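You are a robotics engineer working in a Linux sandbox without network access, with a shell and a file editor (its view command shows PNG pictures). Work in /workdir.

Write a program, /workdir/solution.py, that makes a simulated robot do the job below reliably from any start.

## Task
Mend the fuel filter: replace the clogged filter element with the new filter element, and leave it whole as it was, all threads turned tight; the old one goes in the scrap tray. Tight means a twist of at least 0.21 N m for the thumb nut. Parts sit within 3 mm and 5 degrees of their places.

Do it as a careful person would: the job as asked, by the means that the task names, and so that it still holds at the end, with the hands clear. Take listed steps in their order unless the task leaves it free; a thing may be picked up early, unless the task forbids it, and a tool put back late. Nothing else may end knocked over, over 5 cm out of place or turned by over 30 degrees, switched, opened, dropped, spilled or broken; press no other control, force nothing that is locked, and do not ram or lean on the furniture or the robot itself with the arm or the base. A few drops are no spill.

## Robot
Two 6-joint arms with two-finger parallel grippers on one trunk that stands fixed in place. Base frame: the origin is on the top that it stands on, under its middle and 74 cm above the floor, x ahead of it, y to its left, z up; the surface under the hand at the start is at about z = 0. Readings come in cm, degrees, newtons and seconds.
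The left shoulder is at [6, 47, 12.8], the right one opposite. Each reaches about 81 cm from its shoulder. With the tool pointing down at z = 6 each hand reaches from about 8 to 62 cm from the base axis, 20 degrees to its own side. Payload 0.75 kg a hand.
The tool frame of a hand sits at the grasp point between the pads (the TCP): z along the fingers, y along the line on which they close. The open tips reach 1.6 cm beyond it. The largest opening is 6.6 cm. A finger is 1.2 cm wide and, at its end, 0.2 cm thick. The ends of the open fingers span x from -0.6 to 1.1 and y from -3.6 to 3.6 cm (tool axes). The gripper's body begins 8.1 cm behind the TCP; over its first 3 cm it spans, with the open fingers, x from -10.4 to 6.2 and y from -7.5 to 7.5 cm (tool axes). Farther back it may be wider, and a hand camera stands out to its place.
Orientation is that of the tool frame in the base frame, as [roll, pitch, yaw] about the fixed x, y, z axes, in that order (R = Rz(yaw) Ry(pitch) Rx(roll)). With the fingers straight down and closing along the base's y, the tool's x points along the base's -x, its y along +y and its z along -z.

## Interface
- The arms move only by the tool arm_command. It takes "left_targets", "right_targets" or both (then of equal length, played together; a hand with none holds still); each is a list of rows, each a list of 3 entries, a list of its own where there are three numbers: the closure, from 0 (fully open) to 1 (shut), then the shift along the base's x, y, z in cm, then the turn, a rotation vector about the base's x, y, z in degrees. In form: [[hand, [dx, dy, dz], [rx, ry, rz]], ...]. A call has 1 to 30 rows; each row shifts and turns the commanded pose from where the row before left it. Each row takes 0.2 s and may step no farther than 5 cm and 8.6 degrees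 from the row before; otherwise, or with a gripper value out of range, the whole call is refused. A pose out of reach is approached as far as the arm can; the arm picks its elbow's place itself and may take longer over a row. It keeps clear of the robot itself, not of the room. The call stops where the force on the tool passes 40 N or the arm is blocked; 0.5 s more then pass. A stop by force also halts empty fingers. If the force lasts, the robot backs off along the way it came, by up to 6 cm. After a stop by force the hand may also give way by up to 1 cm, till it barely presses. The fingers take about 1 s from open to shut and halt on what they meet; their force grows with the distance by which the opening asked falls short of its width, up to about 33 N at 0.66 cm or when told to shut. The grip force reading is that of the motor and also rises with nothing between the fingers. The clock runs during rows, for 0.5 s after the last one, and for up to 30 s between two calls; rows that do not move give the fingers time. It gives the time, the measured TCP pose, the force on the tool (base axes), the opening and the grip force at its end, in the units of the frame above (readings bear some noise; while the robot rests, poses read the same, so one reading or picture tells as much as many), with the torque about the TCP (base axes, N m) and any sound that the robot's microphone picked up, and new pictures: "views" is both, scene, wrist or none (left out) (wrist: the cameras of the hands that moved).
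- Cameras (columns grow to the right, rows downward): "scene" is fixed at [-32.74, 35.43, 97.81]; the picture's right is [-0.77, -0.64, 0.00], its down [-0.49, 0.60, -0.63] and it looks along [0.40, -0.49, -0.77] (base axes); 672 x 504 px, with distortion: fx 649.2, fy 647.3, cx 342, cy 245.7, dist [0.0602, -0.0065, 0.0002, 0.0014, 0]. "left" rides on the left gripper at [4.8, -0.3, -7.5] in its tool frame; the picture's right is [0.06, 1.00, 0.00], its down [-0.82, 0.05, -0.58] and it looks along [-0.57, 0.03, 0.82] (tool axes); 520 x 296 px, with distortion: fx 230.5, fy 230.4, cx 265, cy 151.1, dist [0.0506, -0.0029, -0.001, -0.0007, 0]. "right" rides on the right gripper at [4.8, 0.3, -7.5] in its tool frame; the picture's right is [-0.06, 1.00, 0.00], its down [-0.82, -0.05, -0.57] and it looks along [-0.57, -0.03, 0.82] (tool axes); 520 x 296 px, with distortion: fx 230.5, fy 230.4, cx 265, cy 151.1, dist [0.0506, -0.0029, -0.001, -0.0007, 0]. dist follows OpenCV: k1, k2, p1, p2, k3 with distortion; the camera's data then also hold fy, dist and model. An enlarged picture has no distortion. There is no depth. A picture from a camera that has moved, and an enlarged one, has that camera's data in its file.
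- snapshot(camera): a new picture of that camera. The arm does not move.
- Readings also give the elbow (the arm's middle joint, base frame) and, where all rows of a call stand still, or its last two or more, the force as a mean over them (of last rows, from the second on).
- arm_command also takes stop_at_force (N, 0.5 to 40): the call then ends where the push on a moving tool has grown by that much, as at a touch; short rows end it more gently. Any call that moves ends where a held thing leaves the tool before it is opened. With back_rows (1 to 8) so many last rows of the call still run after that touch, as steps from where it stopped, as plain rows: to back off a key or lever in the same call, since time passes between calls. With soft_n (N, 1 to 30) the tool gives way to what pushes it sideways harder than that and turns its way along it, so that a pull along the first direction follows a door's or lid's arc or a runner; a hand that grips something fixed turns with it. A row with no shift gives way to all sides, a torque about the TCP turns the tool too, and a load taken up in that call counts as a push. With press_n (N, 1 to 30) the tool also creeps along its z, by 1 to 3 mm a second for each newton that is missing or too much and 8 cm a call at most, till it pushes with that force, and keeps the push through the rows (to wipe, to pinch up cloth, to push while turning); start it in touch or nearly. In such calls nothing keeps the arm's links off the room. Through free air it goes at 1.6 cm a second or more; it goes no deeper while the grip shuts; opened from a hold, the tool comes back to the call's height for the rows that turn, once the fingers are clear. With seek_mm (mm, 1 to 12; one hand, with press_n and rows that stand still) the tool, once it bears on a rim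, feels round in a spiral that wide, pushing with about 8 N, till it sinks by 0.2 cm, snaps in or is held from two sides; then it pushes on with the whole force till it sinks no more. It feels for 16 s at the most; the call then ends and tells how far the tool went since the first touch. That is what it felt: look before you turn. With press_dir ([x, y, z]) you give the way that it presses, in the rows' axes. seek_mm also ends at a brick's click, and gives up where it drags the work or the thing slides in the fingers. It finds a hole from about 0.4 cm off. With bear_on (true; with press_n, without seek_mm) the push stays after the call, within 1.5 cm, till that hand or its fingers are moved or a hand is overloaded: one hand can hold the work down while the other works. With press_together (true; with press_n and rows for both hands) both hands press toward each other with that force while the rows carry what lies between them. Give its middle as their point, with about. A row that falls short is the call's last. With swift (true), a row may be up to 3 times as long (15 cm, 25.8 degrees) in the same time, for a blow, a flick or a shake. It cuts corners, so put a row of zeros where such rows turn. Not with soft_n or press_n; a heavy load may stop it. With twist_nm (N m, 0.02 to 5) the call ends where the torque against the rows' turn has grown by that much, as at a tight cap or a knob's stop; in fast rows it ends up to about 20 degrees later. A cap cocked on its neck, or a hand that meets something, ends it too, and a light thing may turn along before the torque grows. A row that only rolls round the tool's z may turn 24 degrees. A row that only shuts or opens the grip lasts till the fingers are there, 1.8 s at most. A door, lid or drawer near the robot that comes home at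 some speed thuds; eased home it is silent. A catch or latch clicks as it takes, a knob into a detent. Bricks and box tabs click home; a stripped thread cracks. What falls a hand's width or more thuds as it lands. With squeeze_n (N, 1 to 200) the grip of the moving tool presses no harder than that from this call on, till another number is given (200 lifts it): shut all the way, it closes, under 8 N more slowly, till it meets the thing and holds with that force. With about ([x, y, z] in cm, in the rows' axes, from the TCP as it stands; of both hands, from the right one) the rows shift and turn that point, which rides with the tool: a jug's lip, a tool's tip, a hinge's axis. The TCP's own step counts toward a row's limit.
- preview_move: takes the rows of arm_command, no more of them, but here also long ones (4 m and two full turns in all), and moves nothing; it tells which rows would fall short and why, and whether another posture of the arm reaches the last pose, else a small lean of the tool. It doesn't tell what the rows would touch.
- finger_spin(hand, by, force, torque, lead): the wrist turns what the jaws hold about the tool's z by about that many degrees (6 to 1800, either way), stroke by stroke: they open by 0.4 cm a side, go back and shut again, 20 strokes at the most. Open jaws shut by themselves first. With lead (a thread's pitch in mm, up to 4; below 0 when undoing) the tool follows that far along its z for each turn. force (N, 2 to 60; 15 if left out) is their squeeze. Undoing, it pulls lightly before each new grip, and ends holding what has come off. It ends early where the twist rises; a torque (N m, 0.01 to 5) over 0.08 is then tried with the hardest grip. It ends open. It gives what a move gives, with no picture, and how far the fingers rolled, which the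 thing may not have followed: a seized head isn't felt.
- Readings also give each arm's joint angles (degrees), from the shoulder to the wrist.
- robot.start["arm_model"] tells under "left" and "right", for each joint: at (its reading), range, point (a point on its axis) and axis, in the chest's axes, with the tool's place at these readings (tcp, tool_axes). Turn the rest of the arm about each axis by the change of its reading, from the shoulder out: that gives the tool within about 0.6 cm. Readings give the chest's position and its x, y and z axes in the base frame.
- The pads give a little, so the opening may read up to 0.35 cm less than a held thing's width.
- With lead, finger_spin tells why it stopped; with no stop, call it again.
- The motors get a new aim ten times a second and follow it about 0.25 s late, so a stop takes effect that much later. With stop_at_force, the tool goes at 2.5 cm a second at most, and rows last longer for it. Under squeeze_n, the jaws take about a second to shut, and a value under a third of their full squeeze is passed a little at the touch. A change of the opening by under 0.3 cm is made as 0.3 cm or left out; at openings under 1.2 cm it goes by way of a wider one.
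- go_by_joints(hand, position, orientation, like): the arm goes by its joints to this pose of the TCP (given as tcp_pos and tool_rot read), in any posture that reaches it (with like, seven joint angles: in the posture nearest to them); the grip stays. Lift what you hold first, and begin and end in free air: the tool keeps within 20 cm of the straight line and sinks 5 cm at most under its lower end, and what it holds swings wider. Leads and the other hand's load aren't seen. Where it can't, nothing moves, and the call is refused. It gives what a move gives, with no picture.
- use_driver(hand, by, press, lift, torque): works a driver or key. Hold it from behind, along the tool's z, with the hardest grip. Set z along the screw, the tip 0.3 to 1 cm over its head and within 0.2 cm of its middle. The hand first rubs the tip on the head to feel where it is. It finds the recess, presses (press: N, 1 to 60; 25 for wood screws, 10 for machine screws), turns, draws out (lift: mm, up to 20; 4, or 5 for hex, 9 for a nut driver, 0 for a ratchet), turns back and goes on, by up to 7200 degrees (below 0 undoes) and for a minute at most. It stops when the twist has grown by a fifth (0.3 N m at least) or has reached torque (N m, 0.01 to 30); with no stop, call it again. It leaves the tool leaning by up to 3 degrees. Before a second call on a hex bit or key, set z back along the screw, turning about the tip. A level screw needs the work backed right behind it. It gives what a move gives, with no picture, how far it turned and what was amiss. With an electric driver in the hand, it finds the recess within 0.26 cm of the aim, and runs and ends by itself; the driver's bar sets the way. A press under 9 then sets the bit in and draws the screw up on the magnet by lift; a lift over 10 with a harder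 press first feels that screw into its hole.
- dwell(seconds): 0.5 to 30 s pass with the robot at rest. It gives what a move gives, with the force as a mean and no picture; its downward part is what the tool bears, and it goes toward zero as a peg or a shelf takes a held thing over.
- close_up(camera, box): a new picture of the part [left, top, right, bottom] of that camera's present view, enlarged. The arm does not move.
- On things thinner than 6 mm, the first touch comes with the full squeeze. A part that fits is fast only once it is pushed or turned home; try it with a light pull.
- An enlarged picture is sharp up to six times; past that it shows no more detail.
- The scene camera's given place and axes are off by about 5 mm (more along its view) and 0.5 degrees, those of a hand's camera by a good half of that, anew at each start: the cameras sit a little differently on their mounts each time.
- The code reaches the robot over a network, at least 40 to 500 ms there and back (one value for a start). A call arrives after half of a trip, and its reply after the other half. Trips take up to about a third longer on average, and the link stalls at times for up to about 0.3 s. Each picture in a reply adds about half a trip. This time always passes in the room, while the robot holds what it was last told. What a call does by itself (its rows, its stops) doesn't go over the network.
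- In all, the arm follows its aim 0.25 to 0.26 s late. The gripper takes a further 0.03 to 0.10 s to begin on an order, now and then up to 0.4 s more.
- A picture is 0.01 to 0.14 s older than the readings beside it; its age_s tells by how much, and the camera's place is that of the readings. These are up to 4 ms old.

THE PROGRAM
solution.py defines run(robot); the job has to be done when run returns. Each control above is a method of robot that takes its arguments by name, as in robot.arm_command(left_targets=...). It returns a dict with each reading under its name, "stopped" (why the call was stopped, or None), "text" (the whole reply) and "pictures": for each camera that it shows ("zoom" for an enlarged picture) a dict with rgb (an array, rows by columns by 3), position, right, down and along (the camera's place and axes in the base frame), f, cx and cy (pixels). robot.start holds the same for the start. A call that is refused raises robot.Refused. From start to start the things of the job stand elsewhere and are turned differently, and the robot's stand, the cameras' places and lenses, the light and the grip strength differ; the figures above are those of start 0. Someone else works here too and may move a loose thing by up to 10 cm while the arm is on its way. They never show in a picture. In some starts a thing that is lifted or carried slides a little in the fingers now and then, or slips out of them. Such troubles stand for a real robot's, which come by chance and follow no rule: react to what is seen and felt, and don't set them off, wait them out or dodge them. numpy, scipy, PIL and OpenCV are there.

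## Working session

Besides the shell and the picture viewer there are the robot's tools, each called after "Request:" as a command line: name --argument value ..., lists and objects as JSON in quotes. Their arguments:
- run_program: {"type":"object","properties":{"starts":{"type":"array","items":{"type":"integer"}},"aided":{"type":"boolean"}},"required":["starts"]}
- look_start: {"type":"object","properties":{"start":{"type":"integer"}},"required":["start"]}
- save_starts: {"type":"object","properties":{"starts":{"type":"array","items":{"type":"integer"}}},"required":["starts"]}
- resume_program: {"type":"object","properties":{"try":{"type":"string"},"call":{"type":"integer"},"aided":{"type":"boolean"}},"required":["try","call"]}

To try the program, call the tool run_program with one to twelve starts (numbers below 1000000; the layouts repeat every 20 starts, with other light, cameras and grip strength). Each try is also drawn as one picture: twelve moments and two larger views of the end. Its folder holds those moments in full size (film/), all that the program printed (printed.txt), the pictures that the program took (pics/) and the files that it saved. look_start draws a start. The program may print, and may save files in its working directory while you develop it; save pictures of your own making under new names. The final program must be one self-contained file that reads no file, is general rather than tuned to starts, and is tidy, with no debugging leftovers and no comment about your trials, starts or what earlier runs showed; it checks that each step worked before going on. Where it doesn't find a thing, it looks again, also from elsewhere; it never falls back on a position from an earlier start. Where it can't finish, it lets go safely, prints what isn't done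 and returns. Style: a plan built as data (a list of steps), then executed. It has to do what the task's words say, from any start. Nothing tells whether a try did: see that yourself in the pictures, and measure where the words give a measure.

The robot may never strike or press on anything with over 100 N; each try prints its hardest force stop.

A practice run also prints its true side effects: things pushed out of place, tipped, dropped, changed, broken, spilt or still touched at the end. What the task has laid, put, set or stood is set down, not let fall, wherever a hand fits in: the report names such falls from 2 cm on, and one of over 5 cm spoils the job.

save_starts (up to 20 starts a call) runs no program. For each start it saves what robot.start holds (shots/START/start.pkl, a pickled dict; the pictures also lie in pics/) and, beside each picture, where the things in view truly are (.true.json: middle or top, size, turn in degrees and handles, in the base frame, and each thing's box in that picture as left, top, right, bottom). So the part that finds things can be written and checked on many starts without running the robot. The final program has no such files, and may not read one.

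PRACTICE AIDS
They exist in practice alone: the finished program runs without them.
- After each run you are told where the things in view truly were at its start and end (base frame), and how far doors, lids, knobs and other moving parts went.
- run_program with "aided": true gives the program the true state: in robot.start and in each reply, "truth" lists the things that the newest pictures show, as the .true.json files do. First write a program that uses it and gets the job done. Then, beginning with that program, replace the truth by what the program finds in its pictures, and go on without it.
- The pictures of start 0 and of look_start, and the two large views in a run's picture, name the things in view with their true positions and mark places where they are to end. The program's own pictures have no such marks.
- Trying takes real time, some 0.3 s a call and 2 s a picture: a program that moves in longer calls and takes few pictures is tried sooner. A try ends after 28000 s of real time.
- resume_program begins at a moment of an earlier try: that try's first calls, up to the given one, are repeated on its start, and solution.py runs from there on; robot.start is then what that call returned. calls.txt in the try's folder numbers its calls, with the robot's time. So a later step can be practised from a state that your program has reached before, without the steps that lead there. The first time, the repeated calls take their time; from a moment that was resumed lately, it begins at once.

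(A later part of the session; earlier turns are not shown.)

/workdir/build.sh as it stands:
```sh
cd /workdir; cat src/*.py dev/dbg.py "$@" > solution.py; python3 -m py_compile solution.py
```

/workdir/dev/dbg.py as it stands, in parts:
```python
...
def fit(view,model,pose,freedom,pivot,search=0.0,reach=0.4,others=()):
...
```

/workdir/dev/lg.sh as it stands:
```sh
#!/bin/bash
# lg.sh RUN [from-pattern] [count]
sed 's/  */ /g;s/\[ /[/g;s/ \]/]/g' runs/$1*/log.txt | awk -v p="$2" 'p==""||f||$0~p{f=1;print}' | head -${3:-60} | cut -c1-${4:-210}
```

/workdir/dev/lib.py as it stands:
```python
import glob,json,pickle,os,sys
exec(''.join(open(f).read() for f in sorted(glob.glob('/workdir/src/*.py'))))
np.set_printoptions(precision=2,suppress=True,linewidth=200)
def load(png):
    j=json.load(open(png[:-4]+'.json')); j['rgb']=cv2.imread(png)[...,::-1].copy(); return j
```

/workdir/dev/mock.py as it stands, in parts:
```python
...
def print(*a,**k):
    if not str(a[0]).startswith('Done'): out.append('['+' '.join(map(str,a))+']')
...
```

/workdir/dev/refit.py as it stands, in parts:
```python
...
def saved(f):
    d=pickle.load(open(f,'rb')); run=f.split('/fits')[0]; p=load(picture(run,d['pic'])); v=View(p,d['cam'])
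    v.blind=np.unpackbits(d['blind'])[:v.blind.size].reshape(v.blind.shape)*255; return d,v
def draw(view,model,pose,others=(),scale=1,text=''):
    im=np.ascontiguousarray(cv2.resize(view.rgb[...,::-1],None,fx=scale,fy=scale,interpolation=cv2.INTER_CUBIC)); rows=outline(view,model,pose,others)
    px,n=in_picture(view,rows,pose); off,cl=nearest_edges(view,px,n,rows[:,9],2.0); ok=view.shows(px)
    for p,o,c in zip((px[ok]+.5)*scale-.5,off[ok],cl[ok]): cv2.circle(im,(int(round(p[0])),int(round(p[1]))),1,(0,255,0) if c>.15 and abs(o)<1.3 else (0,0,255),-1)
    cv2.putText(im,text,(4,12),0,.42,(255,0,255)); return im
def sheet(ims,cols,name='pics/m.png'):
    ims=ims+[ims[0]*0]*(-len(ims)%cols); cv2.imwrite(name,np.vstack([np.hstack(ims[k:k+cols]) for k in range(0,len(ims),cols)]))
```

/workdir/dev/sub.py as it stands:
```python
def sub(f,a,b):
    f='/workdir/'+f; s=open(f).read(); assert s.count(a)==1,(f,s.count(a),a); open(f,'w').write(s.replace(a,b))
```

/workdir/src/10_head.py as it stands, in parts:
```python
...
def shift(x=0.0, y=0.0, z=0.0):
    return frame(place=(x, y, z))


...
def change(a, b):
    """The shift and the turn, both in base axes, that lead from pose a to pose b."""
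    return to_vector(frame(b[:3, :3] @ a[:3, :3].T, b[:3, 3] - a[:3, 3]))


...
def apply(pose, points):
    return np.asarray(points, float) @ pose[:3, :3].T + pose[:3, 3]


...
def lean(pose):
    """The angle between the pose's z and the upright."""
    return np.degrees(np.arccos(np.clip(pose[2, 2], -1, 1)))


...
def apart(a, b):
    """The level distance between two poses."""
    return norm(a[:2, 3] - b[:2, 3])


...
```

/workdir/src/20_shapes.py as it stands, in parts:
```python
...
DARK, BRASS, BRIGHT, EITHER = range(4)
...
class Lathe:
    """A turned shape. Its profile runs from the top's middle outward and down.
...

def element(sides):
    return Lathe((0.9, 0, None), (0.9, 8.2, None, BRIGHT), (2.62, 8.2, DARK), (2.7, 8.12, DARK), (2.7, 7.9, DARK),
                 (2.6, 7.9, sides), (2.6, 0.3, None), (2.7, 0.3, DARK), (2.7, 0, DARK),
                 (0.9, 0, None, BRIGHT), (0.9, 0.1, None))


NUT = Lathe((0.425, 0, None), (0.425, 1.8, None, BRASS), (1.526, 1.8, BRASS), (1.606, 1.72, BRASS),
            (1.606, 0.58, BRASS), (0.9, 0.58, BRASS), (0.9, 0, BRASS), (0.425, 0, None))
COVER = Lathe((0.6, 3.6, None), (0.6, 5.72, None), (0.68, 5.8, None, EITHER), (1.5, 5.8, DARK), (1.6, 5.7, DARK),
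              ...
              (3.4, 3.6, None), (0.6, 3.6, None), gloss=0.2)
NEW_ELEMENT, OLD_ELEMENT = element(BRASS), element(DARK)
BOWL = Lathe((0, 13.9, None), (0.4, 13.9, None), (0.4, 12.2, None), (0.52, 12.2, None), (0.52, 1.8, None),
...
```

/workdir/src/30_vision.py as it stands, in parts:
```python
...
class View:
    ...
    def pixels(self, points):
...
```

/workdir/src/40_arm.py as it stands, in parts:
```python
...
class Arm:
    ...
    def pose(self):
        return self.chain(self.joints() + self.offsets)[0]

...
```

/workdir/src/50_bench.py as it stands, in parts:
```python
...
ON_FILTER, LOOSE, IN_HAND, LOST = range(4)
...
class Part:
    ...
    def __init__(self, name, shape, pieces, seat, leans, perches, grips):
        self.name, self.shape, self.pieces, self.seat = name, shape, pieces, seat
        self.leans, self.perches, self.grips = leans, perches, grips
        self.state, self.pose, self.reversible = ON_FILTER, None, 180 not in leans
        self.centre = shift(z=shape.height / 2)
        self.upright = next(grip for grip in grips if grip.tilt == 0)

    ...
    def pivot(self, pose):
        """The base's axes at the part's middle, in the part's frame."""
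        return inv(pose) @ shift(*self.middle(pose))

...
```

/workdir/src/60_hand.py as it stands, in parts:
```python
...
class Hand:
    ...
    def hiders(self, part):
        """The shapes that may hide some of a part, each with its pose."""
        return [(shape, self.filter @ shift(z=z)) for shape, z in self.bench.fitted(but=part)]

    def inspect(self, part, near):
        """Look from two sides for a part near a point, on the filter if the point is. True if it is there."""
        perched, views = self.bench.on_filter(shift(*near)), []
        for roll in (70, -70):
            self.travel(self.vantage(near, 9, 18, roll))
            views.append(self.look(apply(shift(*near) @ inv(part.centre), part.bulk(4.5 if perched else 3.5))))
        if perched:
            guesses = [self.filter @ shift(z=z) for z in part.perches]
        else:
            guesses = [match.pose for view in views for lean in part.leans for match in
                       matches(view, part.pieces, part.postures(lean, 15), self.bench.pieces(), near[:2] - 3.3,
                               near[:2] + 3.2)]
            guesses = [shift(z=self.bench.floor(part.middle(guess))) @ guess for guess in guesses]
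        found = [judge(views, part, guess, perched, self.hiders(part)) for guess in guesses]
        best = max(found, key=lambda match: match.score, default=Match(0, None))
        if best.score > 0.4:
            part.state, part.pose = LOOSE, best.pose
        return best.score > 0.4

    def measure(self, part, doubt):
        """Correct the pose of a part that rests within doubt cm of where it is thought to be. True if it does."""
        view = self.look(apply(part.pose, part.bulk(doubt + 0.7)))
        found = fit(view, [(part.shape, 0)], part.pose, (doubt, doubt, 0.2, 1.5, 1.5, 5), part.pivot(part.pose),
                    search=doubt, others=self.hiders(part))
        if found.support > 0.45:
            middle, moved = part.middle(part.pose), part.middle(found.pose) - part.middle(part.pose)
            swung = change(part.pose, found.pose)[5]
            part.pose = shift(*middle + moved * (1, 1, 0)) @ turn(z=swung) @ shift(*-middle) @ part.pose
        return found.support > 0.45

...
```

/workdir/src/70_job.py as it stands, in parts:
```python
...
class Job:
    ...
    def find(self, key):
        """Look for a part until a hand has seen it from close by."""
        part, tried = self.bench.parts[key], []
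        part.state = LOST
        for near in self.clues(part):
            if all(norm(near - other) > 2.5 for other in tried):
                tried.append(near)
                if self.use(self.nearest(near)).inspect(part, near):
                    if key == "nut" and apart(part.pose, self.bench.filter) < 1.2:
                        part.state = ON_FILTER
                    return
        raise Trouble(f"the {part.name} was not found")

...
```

```bash
cd /workdir; dev/lg.sh 032_start44 "put the clogged" 40; ls runs/032_start44/fits/*.jpg | tail -32 | head -14 | tr '\n' ' '
```

```text
[332s #160] ===== put the clogged element in the scrap tray
[332s #160] next move clogged element left grip tilt 0 w 5.3 to [29.7 26.7 4.5] lean 0 to 0 goal cpu 1.2
[339s #162] travel left [26.86 4.75 15.2] tilt 0 j6 -1 err [0.19 0.18 -0.01 0.05 -0.33 0.15]
[344s #164] settle [-0.03 0.05 -0.16 0.4 0.27 -0.17] F [0.2 -0.2 0.8]
[355s #173] advance -> None n 9 end [0.12 -0.01 -0.11] Fz [1, 0, 1, 0, 0, 2, 2, 1, 0] Fxy [0.1 -0.7]
[360s #178] settle [0.02 0.03 0.24 -0.01 -0.01 -0.26] F [-0.1 -0.5 -0.6]
[362s #179] closed clogged element 5.29 33.4
[364s #180] STOPPED arm_command stopped in row 6 (left hand): the held thing left the tool; the commanded pose is now the measured one
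[366s #181] released clogged element 3 [26.84 4.76 9.02] lean 0 to -162
[366s #181] PRINT put the clogged element in the scrap tray: the clogged element slipped out of the fingers
[371s #182] travel left [33.08 11.25 23.9] tilt 0 j6 -81 err [-0.15 0.1 -0.01 -0.3 -0.3 0.25]
[371s #183] TRUTH moved filter cover [15.5 15.2 5.8] -> [15.1 15.5 2.9] tilt 0
[378s #184] travel left [17.92 3.77 23.9] tilt 0 j6 81 err [-0.3 -0.22 -0.13 -0.31 0.35 0.02]
[378s #185] judge clogged element [26.86 4.75 5.9] lean 0 to 0 -> [26.88 4.76 5.84] lean 1 to 167 score 0.5 [0.5, 0.5]
[378s #185] judge clogged element [26.86 4.75 11.55] lean 0 to 0 -> [26.71 4.75 10.82] lean 3 to 172 score 0.17 [0.19, 0.18]
[378s #185] inspected clogged element [26.86 4.75 5.9] True [26.88 4.76 5.84] lean 1 to 167 true [27.0, 5.0, 5.9] tilt 0 yaw -87.0
[378s #185] next move clogged element left grip tilt 0 w 5.3 to [29.7 26.7 4.5] lean 0 to 0 goal cpu 1.1
[385s #187] travel left [26.74 4.8 15.14] tilt 1 j6 0 err [0.12 -0.05 -0.24 0.08 0. 0.15]
[389s #189] measure clogged element 2.5 False sup 0.25 d [-0.3 0.51 -0.12 -0.31 -0. -0.05] [26.88 4.76 5.84] lean 1 to 167 true [27.0, 5.0, 5.9] tilt 0 yaw -87.0
[389s #189] PRINT put the clogged element in the scrap tray: the clogged element is not where it was
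[394s #190] travel left [33.08 11.25 23.9] tilt 0 j6 -82 err [0.11 -0.05 0.49 -0.41 0.27 0.06]
[401s #192] travel left [17.92 3.77 23.9] tilt 0 j6 80 err [0.14 0.06 0.17 -0.03 -0.5 0.02]
[401s #193] judge clogged element [26.86 4.75 5.9] lean 0 to 0 -> [26.86 4.78 5.8] lean 1 to -167 score 0.49 [0.5, 0.49]
[401s #193] judge clogged element [26.86 4.75 11.55] lean 0 to 0 -> [26.81 4.77 10.51] lean 4 to 32 score 0.16 [0.19, 0.19]
[401s #193] inspected clogged element [26.86 4.75 5.9] True [26.86 4.78 5.8] lean 1 to -167 true [27.0, 5.0, 5.9] tilt 0 yaw -87.0
[401s #193] next move clogged element left grip tilt 0 w 5.3 to [29.7 26.7 4.5] lean 0 to 0 goal cpu 1.1
[408s #195] travel left [26.71 4.74 15.1] tilt 1 j6 0 err [0.35 -0.01 0.16 -0.12 -0.16 -0.17]
[412s #197] measure clogged element 2.5 False sup 0.37 d [-0.08 0.4 -0.18 -1.06 -0.86 -0.22] [26.86 4.78 5.8] lean 1 to -167 true [27.0, 5.0, 5.9] tilt 0 yaw -87.0
[412s #197] PRINT put the clogged element in the scrap tray: the clogged element is not where it was
[417s #198] travel left [33.08 11.25 23.9] tilt 0 j6 -82 err [-0.11 0.03 -0.04 0.08 0.09 -0.09]
[424s #200] travel left [17.92 3.77 23.9] tilt 0 j6 80 err [-0.27 -0. 0.49 -0.7 0.02 -0.05]
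[424s #201] judge clogged element [26.86 4.75 5.9] lean 0 to 0 -> [26.86 4.79 5.86] lean 1 to -148 score 0.48 [0.49, 0.48]
[424s #201] judge clogged element [26.86 4.75 11.55] lean 0 to 0 -> [29.31 6.41 10.32] lean 5 to 102 score 0.09 [0.21, 0.17]
[424s #201] inspected clogged element [26.86 4.75 5.9] True [26.86 4.79 5.86] lean 1 to -148 true [27.0, 5.0, 5.9] tilt 0 yaw -87.0
[424s #201] next move clogged element left grip tilt 0 w 5.3 to [29.7 26.7 4.5] lean 0 to 0 goal cpu 1.2
[432s #203] travel left [26.74 4.71 15.16] tilt 1 j6 0 err [-0.03 0.11 -0.18 0.17 0.08 0.01]
[435s #205] measure clogged element 2.5 False sup 0.43 d [-0.03 0.04 0.19 -0.46 0.03 -0.06] [26.86 4.79 5.86] lean 1 to -148 true [27.0, 5.0, 5.9] tilt 0 yaw -87.0
[435s #205] PRINT put the clogged element in the scrap tray: the clogged element is not where it was
[440s #206] travel left [33.08 11.25 23.9] tilt 0 j6 -82 err [0. 0.04 0.67 -0.56 0.12 -0.16]
[447s #208] travel left [17.92 3.77 23.9] tilt 0 j6 80 err [-0.02 0.03 0.42 -0.2 -0.64 -0.35]
runs/032_start44/fits/030_027.jpg runs/032_start44/fits/111_028.jpg runs/032_start44/fits/111_029.jpg runs/032_start44/fits/111_030.jpg runs/032_start44/fits/146_031.jpg runs/032_start44/fits/146_032.jpg runs/032_start44/fits/146_033.jpg runs/032_start44/fits/183_034.jpg runs/032_start44/fits/183_036.jpg runs/032_start44/fits/185_035.jpg runs/032_start44/fits/185_037.jpg runs/032_start44/fits/189_038.jpg runs/032_start44/fits/191_039.jpg runs/032_start44/fits/191_041.jpg 
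```

```bash
cd /workdir; cd runs/032_start44/fits; python3 /workdir/mont.py 3 1.1 183_034.jpg 185_035.jpg 189_038.jpg 197*.jpg $(ls ../../032_start48/fits/*.jpg | tail -5 | sed -n '1p;5p') 2>&1 | tail -1; ls pics/m.png 2>/dev/null; cat /workdir/mont.py
```

```text
import sys
from PIL import Image, ImageDraw
def mont(files, out, cols=2, scale=1.0):
    ims=[Image.open(f).convert('RGB') for f in files]
    ims=[i.resize((int(i.width*scale),int(i.height*scale)),Image.LANCZOS) if scale!=1 else i for i in ims]
    rows=[ims[i:i+cols] for i in range(0,len(ims),cols)]
    W=max(sum(i.width for i in r) for r in rows); H=sum(max(i.height for i in r) for r in rows)
    M=Image.new('RGB',(W,H)); y=0; k=0; d=ImageDraw.Draw(M)
    for r in rows:
        x=0
        for i in r:
            M.paste(i,(x,y)); d.text((x+3,y+2),files[k].split('/')[-1][:-4],fill=(255,0,255)); x+=i.width; k+=1
        y+=max(i.height for i in r)
    M.save(out)
if __name__=='__main__':
    mont(sys.argv[3:],'/workdir/pics/m.png',int(sys.argv[1]),float(sys.argv[2]))
```

View /workdir/pics/m.png

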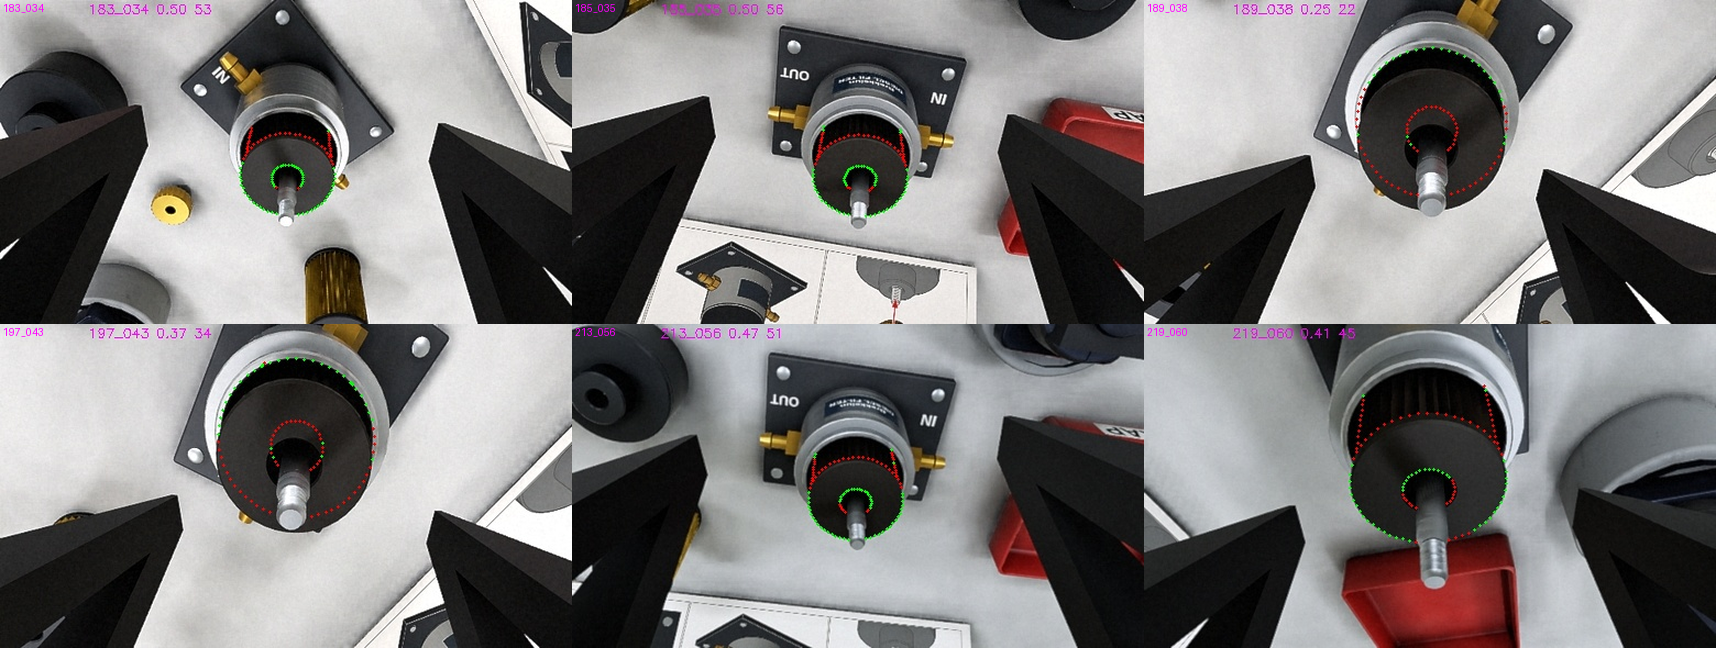

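```bash
cd /workdir; cat > dev/t3.py <<'EOF'
exec(open('/workdir/dev/refit.py').read())
ims=[]
for f in sorted(glob.glob('runs/029*/fits/*.pkl')+glob.glob('runs/032*/fits/*.pkl')):
    d=pickle.load(open(f,'rb'))
    if d['model'][0][0] in('NEW_ELEMENT','OLD_ELEMENT') and d['support']>.3:
        ims.append(f)
print(len(ims))
out=[]
for f in ims[1::9][:12]:
    d,v=saved(f); v.rgb=(255*(v.rgb/255)**.6).astype(np.uint8); S=globals()[d['model'][0][0]]
    c=v.pixels(apply(d['out'],(0,0,6)))*1.5; x=int(np.clip(c[0]-200,0,780-400))
    out.append(draw(v,[(S,0)],d['out'],[(globals()[n],p) for n,p in d['others']],scale=1.5)[:,x:x+400])
sheet(out,4)
EOF
python3 dev/t3.py
```

```text
98
```

View /workdir/pics/m.png

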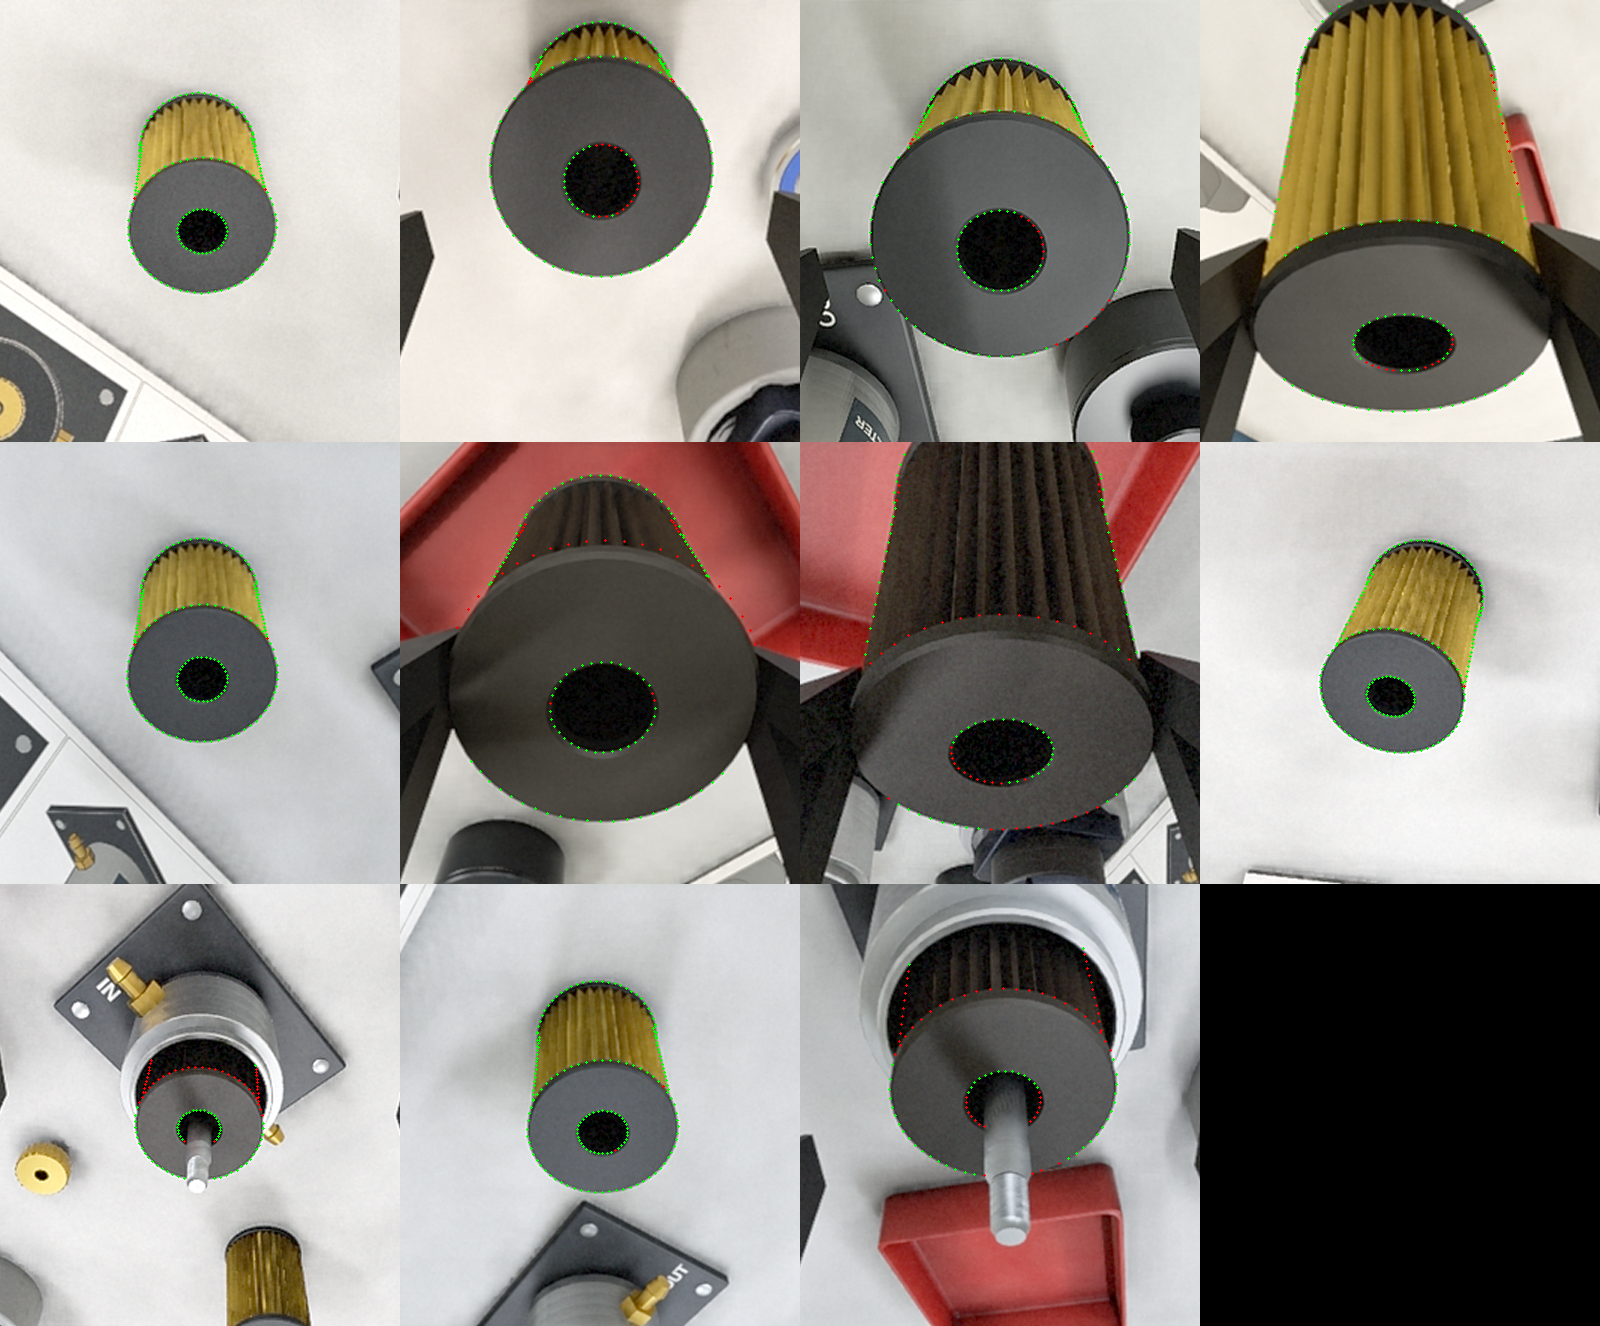

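```bash
cd /workdir; cat > /tmp/e.py <<'EOF'
exec(open('/workdir/dev/sub.py').read())
f='src/20_shapes.py'
sub(f,'''def element(sides):
    return Lathe((0.9, 0, None), (0.9, 8.2, None, BRIGHT), (2.62, 8.2, DARK), (2.7, 8.12, DARK), (2.7, 7.9, DARK),
                 (2.6, 7.9, sides), (2.6, 0.3, None), (2.7, 0.3, DARK), (2.7, 0, DARK),
                 (0.9, 0, None, BRIGHT), (0.9, 0.1, None))
''','''def element(pleats, caps):
    """pleats is the tone of their outline, and caps that of the end caps against them."""
    return Lathe((0.92, 0, None), (0.92, 8.2, None, BRIGHT), (2.62, 8.2, DARK), (2.7, 8.12, DARK), (2.7, 7.9, caps),
                 (2.6, 7.9, pleats), (2.6, 0.3, None), (2.7, 0.3, caps), (2.7, 0.08, DARK), (2.62, 0, DARK),
                 (0.92, 0, None, DARK), (0.92, 8.2, None))
''')
sub(f,'element(BRASS), element(DARK)','element(BRASS, DARK), element(DARK, EITHER)')
EOF
python3 /tmp/e.py; sed -n '/def edges(self, eye):/,/return np.vstack(rows)/p' src/20_shapes.py | head -22
```

```text
    def edges(self, eye):
        rows = []
        for k in range(1, len(self.sides)):
            count = max(20, int(38 * np.sqrt(self.corners[k, 0])))
            angles = (np.arange(count) + 0.5) * 2 * np.pi / count
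            points = self.spun(self.corners[k], angles)
            before, after = ((unit(eye - points) * self.spun(normal, angles)).sum(1) > self.gloss
                             for normal in self.normals[k - 1:k + 1])
            if self.rings[k] is not None:
                tone, shown = self.rings[k], before | after
                outward = -unit(np.where(after[:, None], self.sides[k], self.sides[k - 1]))
            elif self.outlines[k] is not None and self.normals[k - 1] @ self.sides[k] < 0:
                tone, shown, outward = self.outlines[k], before != after, self.normals[k - 1] + self.normals[k]
            else:
                continue
            tangents = self.spun((1, 0), angles + np.pi / 2)
            rows.append(np.c_[points, tangents, self.spun(outward, angles), np.full(count, tone)][shown])
        for corner, side, normal, tone in zip(self.corners, self.sides, self.normals, self.outlines):
            if tone is None or normal[0] < 0.3 or norm(side) < 0.25:
                continue
            depth = self.gloss * norm(eye - (0, 0, corner[1])) - normal[1] * (eye[2] - corner[1])
            graze = (corner[0] + depth / normal[0]) / (norm(eye[:2]) + 1e-6)
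```

```bash
cd /workdir; cat > /tmp/e.py <<'EOF'
exec(open('/workdir/dev/sub.py').read())
f='src/20_shapes.py'
sub(f,'(0.9, 0, BRASS), (0.425, 0, None))','(0.9, 0, BRASS), (0.425, 0, None, DARK), (0.425, 1.8, None))')
f='src/70_job.py'
sub(f,'''                    if key == "nut" and apart(part.pose, self.bench.filter) < 1.2:
                        part.state = ON_FILTER
                    return
''','''                    return
''')
f='src/60_hand.py'
sub(f,'''        if best.score > 0.4:
            part.state, part.pose = LOOSE, best.pose
        return best.score > 0.4
''','''        if best.score > 0.4:
            off_seat = inv(self.filter @ shift(z=part.seat)) @ best.pose
            on_stud = norm(off_seat[:2, 3]) < 0.7 and -0.5 < off_seat[2, 3] < part.play and lean(off_seat) < 12
            part.state, part.pose = ON_FILTER if on_stud else LOOSE, best.pose
        return best.score > 0.4
''')
sub(f,'''        found = fit(view, [(part.shape, 0)], part.pose, (doubt, doubt, 0.2, 1.5, 1.5, 5), part.pivot(part.pose),
                    search=doubt, others=self.hiders(part))
''','''        tries = [fit(view, [(part.shape, 0)], part.pose, (doubt, doubt, 0.2, 1.5, 1.5, 5), part.pivot(part.pose),
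                     search=search, others=self.hiders(part)) for search in (doubt / 3, doubt)]
        found = max(tries, key=lambda found: found.support)
''')
f='src/50_bench.py'
sub(f,'''        self.centre = shift(z=shape.height / 2)
''','''        self.play = 1.3 if shape is NUT else 0.5  # how far over its seat it is still on the filter
        self.centre = shift(z=shape.height / 2)
''')
EOF
python3 /tmp/e.py
cat > dev/t4.py <<'EOF'
exec(open('/workdir/dev/refit.py').read())
import collections
R=collections.defaultdict(list)
for f in sorted(glob.glob(sys.argv[1]+'/fits/*.pkl')):
    d=pickle.load(open(f,'rb')); n=d['model'][0][0]
    if n in sys.argv[2:]:
        d,v=saved(f); pv=d['pivot'] if np.ndim(d['pivot']) else shift(z=d['pivot'])
        F=fit(v,[(globals()[a],z) for a,z in d['model']],d['pose'],d['freedom'],pv,d['search'],d['reach'],[(globals()[a],p) for a,p in d['others']])
        R[n,tuple(d['freedom'])].append((d['support'],F.support,norm(change(F.pose@pv,d['out']@pv)[:3])))
for k,r in R.items(): r=np.array(r); print(k,len(r),'old',np.percentile(r[:,0],(0,25,50)),'new',np.percentile(r[:,1],(0,25,50)),'shift',np.percentile(r[:,2],(50,100)))
EOF
python3 dev/t4.py 'runs/029_start4[1-6]' NEW_ELEMENT OLD_ELEMENT COVER NUT PLATE &  python3 dev/t4.py 'runs/032*' OLD_ELEMENT > /tmp/b.txt; wait; cat /tmp/b.txt; ./build.sh
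```

```text
('PLATE', (2, 2, 1, 5, 5, 8)) 105 old [0.53 0.6  0.62] new [0.53 0.58 0.6 ] shift [0.14 0.25]
('PLATE', (0.8, 0.8, 0.8, 3, 3, 4)) 28 old [0.77 0.82 0.85] new [0.77 0.81 0.82] shift [0.01 0.04]
('NEW_ELEMENT', (3.0, 3.0, 0.2, 1.5, 1.5, 0.1)) 5 old [0.93 0.95 0.96] new [0.96 0.98 0.98] shift [0. 0.]
('NUT', (0.3, 0.1, 0.3, 1.5, 4, 0.1)) 6 old [0.53 0.62 0.75] new [0.53 0.62 0.75] shift [0. 0.]
('COVER', (0.3, 0.1, 0.3, 1.5, 4, 0.1)) 8 old [0.4  0.71 0.77] new [0.75 0.77 0.83] shift [0.05 0.7 ]
('OLD_ELEMENT', (0.3, 0.1, 0.3, 1.5, 4, 0.1)) 4 old [0.76 0.78 0.79] new [0.77 0.78 0.79] shift [0.05 0.07]
('NEW_ELEMENT', (2.5, 2.5, 0.2, 1.5, 1.5, 0.1)) 4 old [0.8  0.86 0.9 ] new [0.82 0.84 0.85] shift [0.01 0.01]
('NEW_ELEMENT', (0.8, 0.8, 0.2, 1.5, 1.5, 0.1)) 4 old [0.85 0.87 0.93] new [0.82 0.83 0.84] shift [0.01 0.01]
('NEW_ELEMENT', (0.6, 0.6, 0.2, 1.5, 1.5, 0.1)) 4 old [0.86 0.89 0.9 ] new [0.79 0.8  0.81] shift [0.01 0.01]
('NEW_ELEMENT', (0.3, 0.1, 0.3, 1.5, 4, 0.1)) 4 old [0.81 0.84 0.85] new [0.79 0.82 0.83] shift [0.02 0.03]
('PLATE', (0.3, 0.3, 0.2, 0.4, 0.4, 1)) 10 old [0.77 0.83 0.86] new [0.72 0.82 0.86] shift [0.   0.01]
('NEW_ELEMENT', (0.1, 0.1, 0.6, 2, 2, 0.1)) 4 old [0.67 0.68 0.71] new [0.72 0.72 0.76] shift [0.01 0.02]
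('COVER', (2.5, 2.5, 0.2, 1.5, 1.5, 0.1)) 4 old [0.7  0.74 0.77] new [0.69 0.72 0.76] shift [0.08 0.1 ]
('COVER', (0.8, 0.8, 0.2, 1.5, 1.5, 0.1)) 4 old [0.7  0.7  0.71] new [0.76 0.77 0.79] shift [0.07 0.08]
('COVER', (0.6, 0.6, 0.2, 1.5, 1.5, 0.1)) 4 old [0.66 0.66 0.67] new [0.76 0.8  0.81] shift [0.07 0.08]
('COVER', (0.1, 0.1, 0.6, 2, 2, 0.1)) 4 old [0.62 0.64 0.69] new [0.62 0.62 0.63] shift [0.08 0.09]
('NUT', (2.5, 2.5, 0.2, 1.5, 1.5, 0.1)) 4 old [0.77 0.79 0.81] new [0.7  0.71 0.72] shift [0.   0.01]
('NUT', (0.8, 0.8, 0.2, 1.5, 1.5, 0.1)) 4 old [0.  0.  0.4] new [0.   0.   0.39] shift [0.   0.03]
('NUT', (0.6, 0.6, 0.2, 1.5, 1.5, 0.1)) 2 old [0.71 0.74 0.77] new [0.71 0.74 0.77] shift [0. 0.]
('NUT', (0.1, 0.1, 0.6, 2, 2, 0.1)) 2 old [0.88 0.89 0.9 ] new [0.88 0.89 0.9 ] shift [0. 0.]
('OLD_ELEMENT', (2, 2, 0.05, 8, 8, 1)) 40 old [0.15 0.21 0.37] new [0.17 0.22 0.48] shift [0.06 2.04]
('OLD_ELEMENT', (2.5, 2.5, 0.2, 1.5, 1.5, 5)) 10 old [0.25 0.37 0.4 ] new [0.57 0.61 0.62] shift [0.06 0.58]
```

```bash
cd /workdir; sed -i 's/0\.92, /0.9, /g' src/20_shapes.py; python3 dev/t4.py 'runs/029_start4[1-6]' NEW_ELEMENT | cut -c1-150; ./build.sh
```

```text
('NEW_ELEMENT', (3.0, 3.0, 0.2, 1.5, 1.5, 0.1)) 5 old [0.93 0.95 0.96] new [0.94 0.95 0.97] shift [0.01 0.01]
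('NEW_ELEMENT', (2.5, 2.5, 0.2, 1.5, 1.5, 0.1)) 4 old [0.8  0.86 0.9 ] new [0.79 0.86 0.9 ] shift [0. 0.]
('NEW_ELEMENT', (0.8, 0.8, 0.2, 1.5, 1.5, 0.1)) 4 old [0.85 0.87 0.93] new [0.85 0.87 0.92] shift [0. 0.]
('NEW_ELEMENT', (0.6, 0.6, 0.2, 1.5, 1.5, 0.1)) 4 old [0.86 0.89 0.9 ] new [0.86 0.88 0.89] shift [0. 0.]
('NEW_ELEMENT', (0.3, 0.1, 0.3, 1.5, 4, 0.1)) 4 old [0.81 0.84 0.85] new [0.8  0.84 0.87] shift [0.   0.01]
('NEW_ELEMENT', (0.1, 0.1, 0.6, 2, 2, 0.1)) 4 old [0.67 0.68 0.71] new [0.67 0.68 0.71] shift [0. 0.]
```

Request:
run_program --starts '[44,43,100,101,102,103,104,105,106,107,108,109]' --aided true

```text
start 44: the program ran to its end; ended at 1083 s after 615 calls; force stops 0; side effects: none; picture: runs/033_start44/film.png
truly, at the start (base frame, cm): new filter element middle [19.2, -10.4, 4.1], turned -13.0 degrees; filter cover middle [27.0, 5.0, 9.7], turned -90.0 degrees; thumb nut middle [27.0, 5.0, 13.5], turned -90.0 degrees; scrap top [30.0, 26.0, 0.4], turned -90.0 degrees; scrap tray middle [30.0, 26.0, 1.8], turned -90.0 degrees; valve pack middle [29.4, 41.0, 1.1], turned 180.0 degrees; duct tape middle [59.0, -50.0, 2.4], turned -30.0 degrees; leaflet middle [50.0, -3.0, 13.3], turned -92.0 degrees
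truly, at the end (base frame, cm): new filter element middle [27.0, 5.0, 5.9], turned 12.0 degrees; filter cover middle [27.0, 5.0, 9.7], turned -91.0 degrees; thumb nut middle [27.0, 5.0, 13.5], turned 61.0 degrees; clogged filter element middle [29.9, 27.0, 4.5], turned -66.0 degrees; valve pack middle [29.4, 41.0, 1.1], turned 180.0 degrees; scrap tray middle [30.1, 25.9, 1.8], turned -90.0 degrees; duct tape middle [59.0, -50.0, 2.4], turned -30.0 degrees
set the thumb nut aside: the thumb nut slipped out of the fingers
set the thumb nut aside: the thumb nut slipped out of the fingers
put the new element in: the new element slipped out of the fingers
Done: the filter is whole and tight with the new element, and the old one is in the scrap tray.

start 43: the program ran to its end; ended at 690 s after 478 calls; force stops 0; side effects: none; picture: runs/033_start43/film.png
truly, at the start (base frame, cm): new filter element middle [12.7, -10.9, 4.1], turned 139.0 degrees; filter cover middle [27.0, -15.0, 9.7], turned -90.0 degrees; thumb nut middle [27.0, -15.0, 13.5], turned -90.0 degrees; scrap top [30.0, 6.0, 0.4], turned -90.0 degrees; leaflet middle [45.0, -26.3, 13.3], turned -92.0 degrees; valve pack middle [29.4, 21.0, 1.1], turned 180.0 degrees; ball bearing middle [3.4, -11.0, 0.7], turned -97.0 degrees; scrap tray middle [30.0, 6.0, 1.8], turned -90.0 degrees
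truly, at the end (base frame, cm): filter cover middle [27.0, -15.0, 9.7], turned -89.0 degrees; thumb nut middle [27.0, -15.0, 13.5], turned 51.0 degrees; clogged filter element middle [30.0, 5.2, 4.5], turned -66.0 degrees; scrap top [30.0, 6.0, 0.4], turned -90.0 degrees; leaflet middle [45.0, -26.3, 13.3], turned -92.0 degrees; valve pack middle [29.4, 21.0, 1.1], turned 180.0 degrees
Done: the filter is whole and tight with the new element, and the old one is in the scrap tray.

start 100: the program ran to its end; ended at 836 s after 495 calls; force stops 0; side effects: none; picture: runs/033_start100/film.png
truly, at the start (base frame, cm): new filter element middle [12.9, -23.5, 4.1], turned -125.0 degrees; filter cover middle [12.0, -10.0, 9.7], turned -90.0 degrees; thumb nut middle [12.0, -10.0, 13.5], turned -90.0 degrees; scrap top [15.0, 11.0, 0.4], turned -90.0 degrees; duct tape middle [44.0, -65.0, 2.4], turned -30.0 degrees; leaflet middle [40.3, -6.0, 13.3], turned -72.0 degrees; valve pack middle [14.4, 26.0, 1.1], turned 180.0 degrees
truly, at the end (base frame, cm): filter cover middle [12.0, -9.9, 9.7], turned -88.0 degrees; thumb nut middle [12.0, -10.0, 13.5], turned 64.0 degrees; clogged filter element middle [15.1, 10.0, 4.5], turned -114.0 degrees; scrap top [15.1, 11.2, 0.4], turned -90.0 degrees; duct tape middle [44.0, -65.0, 2.4], turned -30.0 degrees; valve pack middle [14.4, 26.0, 1.1], turned 180.0 degrees
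put the new element in: the new element slipped out of the fingers
Done: the filter is whole and tight with the new element, and the old one is in the scrap tray.

start 101: the program ran to its end; ended at 777 s after 489 calls; force stops 0; side effects: none; picture: runs/033_start101/film.png
truly, at the start (base frame, cm): new filter element middle [37.2, -13.5, 4.1], turned -56.0 degrees; filter cover middle [27.0, 5.0, 9.7], turned -90.0 degrees; thumb nut middle [27.0, 5.0, 13.5], turned -90.0 degrees; scrap top [30.0, 26.0, 0.4], turned -90.0 degrees; scrap tray middle [30.0, 26.0, 1.8], turned -90.0 degrees; valve pack middle [29.4, 41.0, 1.1], turned 180.0 degrees; leaflet middle [59.1, -1.5, 13.3], turned -94.0 degrees; ball bearing middle [3.4, 9.0, 0.7], turned -97.0 degrees
truly, at the end (base frame, cm): new filter element middle [27.0, 5.0, 5.9], turned -36.0 degrees; filter cover middle [27.0, 5.1, 9.7], turned -91.0 degrees; thumb nut middle [27.0, 5.0, 13.5], turned 50.0 degrees; clogged filter element middle [29.4, 23.9, 4.5], turned -116.0 degrees; scrap top [30.0, 26.0, 0.4], turned -90.0 degrees; valve pack middle [29.4, 41.0, 1.1], turned 180.0 degrees; scrap tray middle [30.0, 26.0, 1.8], turned -90.0 degrees; duct tape middle [59.0, -50.0, 2.4], turned -30.0 degrees
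Done: the filter is whole and tight with the new element, and the old one is in the scrap tray.

start 102: the program ran to its end; ended at 837 s after 489 calls; force stops 0; side effects: none; picture: runs/033_start102/film.png
truly, at the start (base frame, cm): new filter element middle [30.6, -14.7, 4.1], turned -28.0 degrees; filter cover middle [27.0, 5.0, 9.7], turned -90.0 degrees; thumb nut middle [27.0, 5.0, 13.5], turned -90.0 degrees; scrap top [30.0, 26.0, 0.4], turned -90.0 degrees; scrap tray middle [30.0, 26.0, 1.8], turned -90.0 degrees; leaflet middle [54.0, 9.1, 13.3], turned -86.0 degrees; valve pack middle [29.4, 41.0, 1.1], turned 180.0 degrees; ball bearing middle [3.4, 9.0, 0.7], turned -97.0 degrees
truly, at the end (base frame, cm): filter cover middle [27.0, 5.1, 9.7], turned -90.0 degrees; thumb nut middle [27.0, 5.0, 13.5], turned 55.0 degrees; clogged filter element middle [31.3, 26.4, 4.5], turned -65.0 degrees; scrap top [30.0, 26.0, 0.4], turned -90.0 degrees; valve pack middle [29.4, 41.0, 1.1], turned 180.0 degrees; scrap tray middle [30.0, 26.0, 1.8], turned -90.0 degrees; duct tape middle [59.0, -50.0, 2.4], turned -30.0 degrees
Done: the filter is whole and tight with the new element, and the old one is in the scrap tray.

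start 103: the program ran to its end; ended at 1749 s after 647 calls; force stops 0; side effects: none; picture: runs/033_start103/film.png
truly, at the start (base frame, cm): new filter element middle [12.7, -10.9, 4.1], turned 139.0 degrees; filter cover middle [27.0, -15.0, 9.7], turned -90.0 degrees; thumb nut middle [27.0, -15.0, 13.5], turned -90.0 degrees; scrap top [30.0, 6.0, 0.4], turned -90.0 degrees; leaflet middle [45.0, -26.3, 13.3], turned -92.0 degrees; valve pack middle [29.4, 21.0, 1.1], turned 180.0 degrees
truly, at the end (base frame, cm): new filter element middle [12.7, -10.9, 4.1], turned 139.0 degrees; filter cover middle [27.0, -14.9, 9.7], turned -90.0 degrees; thumb nut middle [43.9, -48.7, 1.6], turned 21.0 degrees; scrap top [30.0, 6.0, 0.4], turned -90.0 degrees; leaflet middle [45.5, -26.5, 13.3], turned -91.0 degrees; valve pack middle [29.4, 21.0, 1.1], turned 180.0 degrees
set the thumb nut aside: the thumb nut slipped out of the fingers
set the thumb nut aside: the thumb nut was not found
set the thumb nut aside: the thumb nut was not found
set the thumb nut aside: the thumb nut was not found
set the thumb nut aside: the thumb nut was not found
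set the thumb nut aside: the thumb nut was not found
Not done: set the thumb nut aside; set the cover aside; put the clogged element in the scrap tray; put the new element in; put the cover on; start the thumb nut on its thread; turn the thumb nut tight

start 104: the program ran to its end; ended at 749 s after 490 calls; force stops 0; side effects: none; picture: runs/033_start104/film.png
truly, at the start (base frame, cm): new filter element middle [19.2, -10.4, 4.1], turned -13.0 degrees; filter cover middle [27.0, 5.0, 9.7], turned -90.0 degrees; thumb nut middle [27.0, 5.0, 13.5], turned -90.0 degrees; scrap top [30.0, 26.0, 0.4], turned -90.0 degrees; scrap tray middle [30.0, 26.0, 1.8], turned -90.0 degrees; leaflet middle [50.0, -3.0, 13.3], turned -92.0 degrees; valve pack middle [29.4, 41.0, 1.1], turned 180.0 degrees
truly, at the end (base frame, cm): new filter element middle [27.0, 4.9, 5.9], turned 1.0 degrees; filter cover middle [27.0, 5.1, 9.7], turned -91.0 degrees; thumb nut middle [27.0, 5.0, 13.5], turned 58.0 degrees; clogged filter element middle [29.2, 28.1, 4.5], turned -65.0 degrees; valve pack middle [29.4, 41.0, 1.1], turned 180.0 degrees; scrap tray middle [30.0, 26.0, 1.8], turned -90.0 degrees; duct tape middle [59.0, -50.0, 2.4], turned -30.0 degrees
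Done: the filter is whole and tight with the new element, and the old one is in the scrap tray.

start 105: the program ran to its end; ended at 729 s after 445 calls; force stops 0; side effects: none; picture: runs/033_start105/film.png
truly, at the start (base frame, cm): new filter element middle [7.7, -24.8, 4.1], turned -128.0 degrees; filter cover middle [17.0, -15.0, 9.7], turned -90.0 degrees; thumb nut middle [17.0, -15.0, 13.5], turned -90.0 degrees; scrap top [20.0, 6.0, 0.4], turned -90.0 degrees; leaflet middle [42.8, -26.3, 13.3], turned -101.0 degrees; valve pack middle [19.4, 21.0, 1.1], turned 180.0 degrees
truly, at the end (base frame, cm): filter cover middle [16.9, -15.0, 9.7], turned -92.0 degrees; thumb nut middle [17.0, -15.0, 13.5], turned 70.0 degrees; clogged filter element middle [20.4, 4.2, 4.5], turned -88.0 degrees; scrap top [20.0, 6.0, 0.4], turned -90.0 degrees; leaflet middle [42.8, -26.3, 13.3], turned -101.0 degrees; valve pack middle [19.4, 21.0, 1.1], turned 180.0 degrees; duct tape middle [49.0, -70.0, 2.4], turned -30.0 degrees
Done: the filter is whole and tight with the new element, and the old one is in the scrap tray.

start 106: the program ran to its end; ended at 838 s after 512 calls; force stops 0; side effects: none; picture: runs/033_start106/film.png
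truly, at the start (base frame, cm): new filter element middle [26.2, -13.5, 4.1], turned 47.0 degrees; filter cover middle [27.0, 5.0, 9.7], turned -90.0 degrees; thumb nut middle [27.0, 5.0, 13.5], turned -90.0 degrees; scrap top [30.0, 26.0, 0.4], turned -90.0 degrees; scrap tray middle [30.0, 26.0, 1.8], turned -90.0 degrees; leaflet middle [54.5, 0.1, 13.3], turned -82.0 degrees; valve pack middle [29.4, 41.0, 1.1], turned 180.0 degrees; ball bearing middle [3.4, 9.0, 0.7], turned -97.0 degrees
truly, at the end (base frame, cm): new filter element middle [27.0, 5.0, 5.9], turned 56.0 degrees; filter cover middle [27.0, 5.1, 9.7], turned -101.0 degrees; thumb nut middle [27.0, 5.0, 13.5], turned 59.0 degrees; clogged filter element middle [29.8, 27.4, 4.5], turned -67.0 degrees; scrap top [30.0, 26.0, 0.4], turned -90.0 degrees; valve pack middle [29.4, 41.0, 1.1], turned 180.0 degrees; scrap tray middle [30.0, 26.0, 1.8], turned -90.0 degrees; duct tape middle [59.0, -50.0, 2.4], turned -30.0 degrees
put the cover on: the cover is not where it was
Done: the filter is whole and tight with the new element, and the old one is in the scrap tray.

start 107: the program ran to its end; ended at 745 s after 470 calls; force stops 0; side effects: none; picture: runs/033_start107/film.png
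truly, at the start (base frame, cm): new filter element middle [14.3, -24.4, 4.1], turned -136.0 degrees; filter cover middle [12.0, -10.0, 9.7], turned -90.0 degrees; thumb nut middle [12.0, -10.0, 13.5], turned -90.0 degrees; scrap top [15.0, 11.0, 0.4], turned -90.0 degrees; duct tape middle [44.0, -65.0, 2.4], turned -30.0 degrees; leaflet middle [41.5, -21.7, 13.3], turned -77.0 degrees; valve pack middle [14.4, 26.0, 1.1], turned 180.0 degrees
truly, at the end (base frame, cm): filter cover middle [12.0, -10.1, 9.7], turned -88.0 degrees; thumb nut middle [12.0, -10.0, 13.5], turned 54.0 degrees; clogged filter element middle [15.6, 9.3, 4.5], turned -74.0 degrees; scrap top [15.0, 11.0, 0.4], turned -90.0 degrees; leaflet middle [41.5, -21.7, 13.3], turned -77.0 degrees; duct tape middle [44.0, -65.0, 2.4], turned -30.0 degrees; valve pack middle [14.4, 26.0, 1.1], turned 180.0 degrees
Done: the filter is whole and tight with the new element, and the old one is in the scrap tray.

start 108: the program ran to its end; ended at 805 s after 474 calls; force stops 0; side effects: none; picture: runs/033_start108/film.png
truly, at the start (base frame, cm): new filter element middle [21.5, -24.3, 4.1], turned 32.0 degrees; filter cover middle [12.0, -10.0, 9.7], turned -90.0 degrees; thumb nut middle [12.0, -10.0, 13.5], turned -90.0 degrees; scrap top [15.0, 11.0, 0.4], turned -90.0 degrees; leaflet middle [40.4, -16.1, 13.3], turned -90.0 degrees; duct tape middle [44.0, -65.0, 2.4], turned -30.0 degrees; valve pack middle [14.4, 26.0, 1.1], turned 180.0 degrees
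truly, at the end (base frame, cm): filter cover middle [12.0, -10.0, 9.7], turned -88.0 degrees; thumb nut middle [12.0, -10.0, 13.5], turned 42.0 degrees; clogged filter element middle [15.6, 11.4, 4.5], turned -90.0 degrees; scrap top [15.0, 11.1, 0.4], turned -90.0 degrees; duct tape middle [44.0, -65.0, 2.4], turned -30.0 degrees; valve pack middle [14.4, 26.0, 1.1], turned 180.0 degrees; leaflet middle [40.4, -16.1, 13.3], turned -90.0 degrees
start the thumb nut on its thread: the thumb nut is not where it was
Done: the filter is whole and tight with the new element, and the old one is in the scrap tray.

start 109: the program ran to its end; ended at 687 s after 472 calls; force stops 0; side effects: none; picture: runs/033_start109/film.png
truly, at the start (base frame, cm): new filter element middle [16.3, -24.6, 4.1], turned 92.0 degrees; filter cover middle [27.0, -15.0, 9.7], turned -90.0 degrees; thumb nut middle [27.0, -15.0, 13.5], turned -90.0 degrees; scrap top [30.0, 6.0, 0.4], turned -90.0 degrees; leaflet middle [53.7, -14.4, 13.3], turned -93.0 degrees; valve pack middle [29.4, 21.0, 1.1], turned 180.0 degrees; duct tape middle [59.0, -70.0, 2.4], turned -30.0 degrees
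truly, at the end (base frame, cm): filter cover middle [26.9, -14.9, 9.7], turned -90.0 degrees; thumb nut middle [27.0, -15.0, 13.5], turned 55.0 degrees; clogged filter element middle [30.3, 4.0, 4.5], turned -67.0 degrees; scrap top [30.0, 6.1, 0.4], turned -90.0 degrees; valve pack middle [29.4, 21.0, 1.1], turned 180.0 degrees
Done: the filter is whole and tight with the new element, and the old one is in the scrap tray.
```

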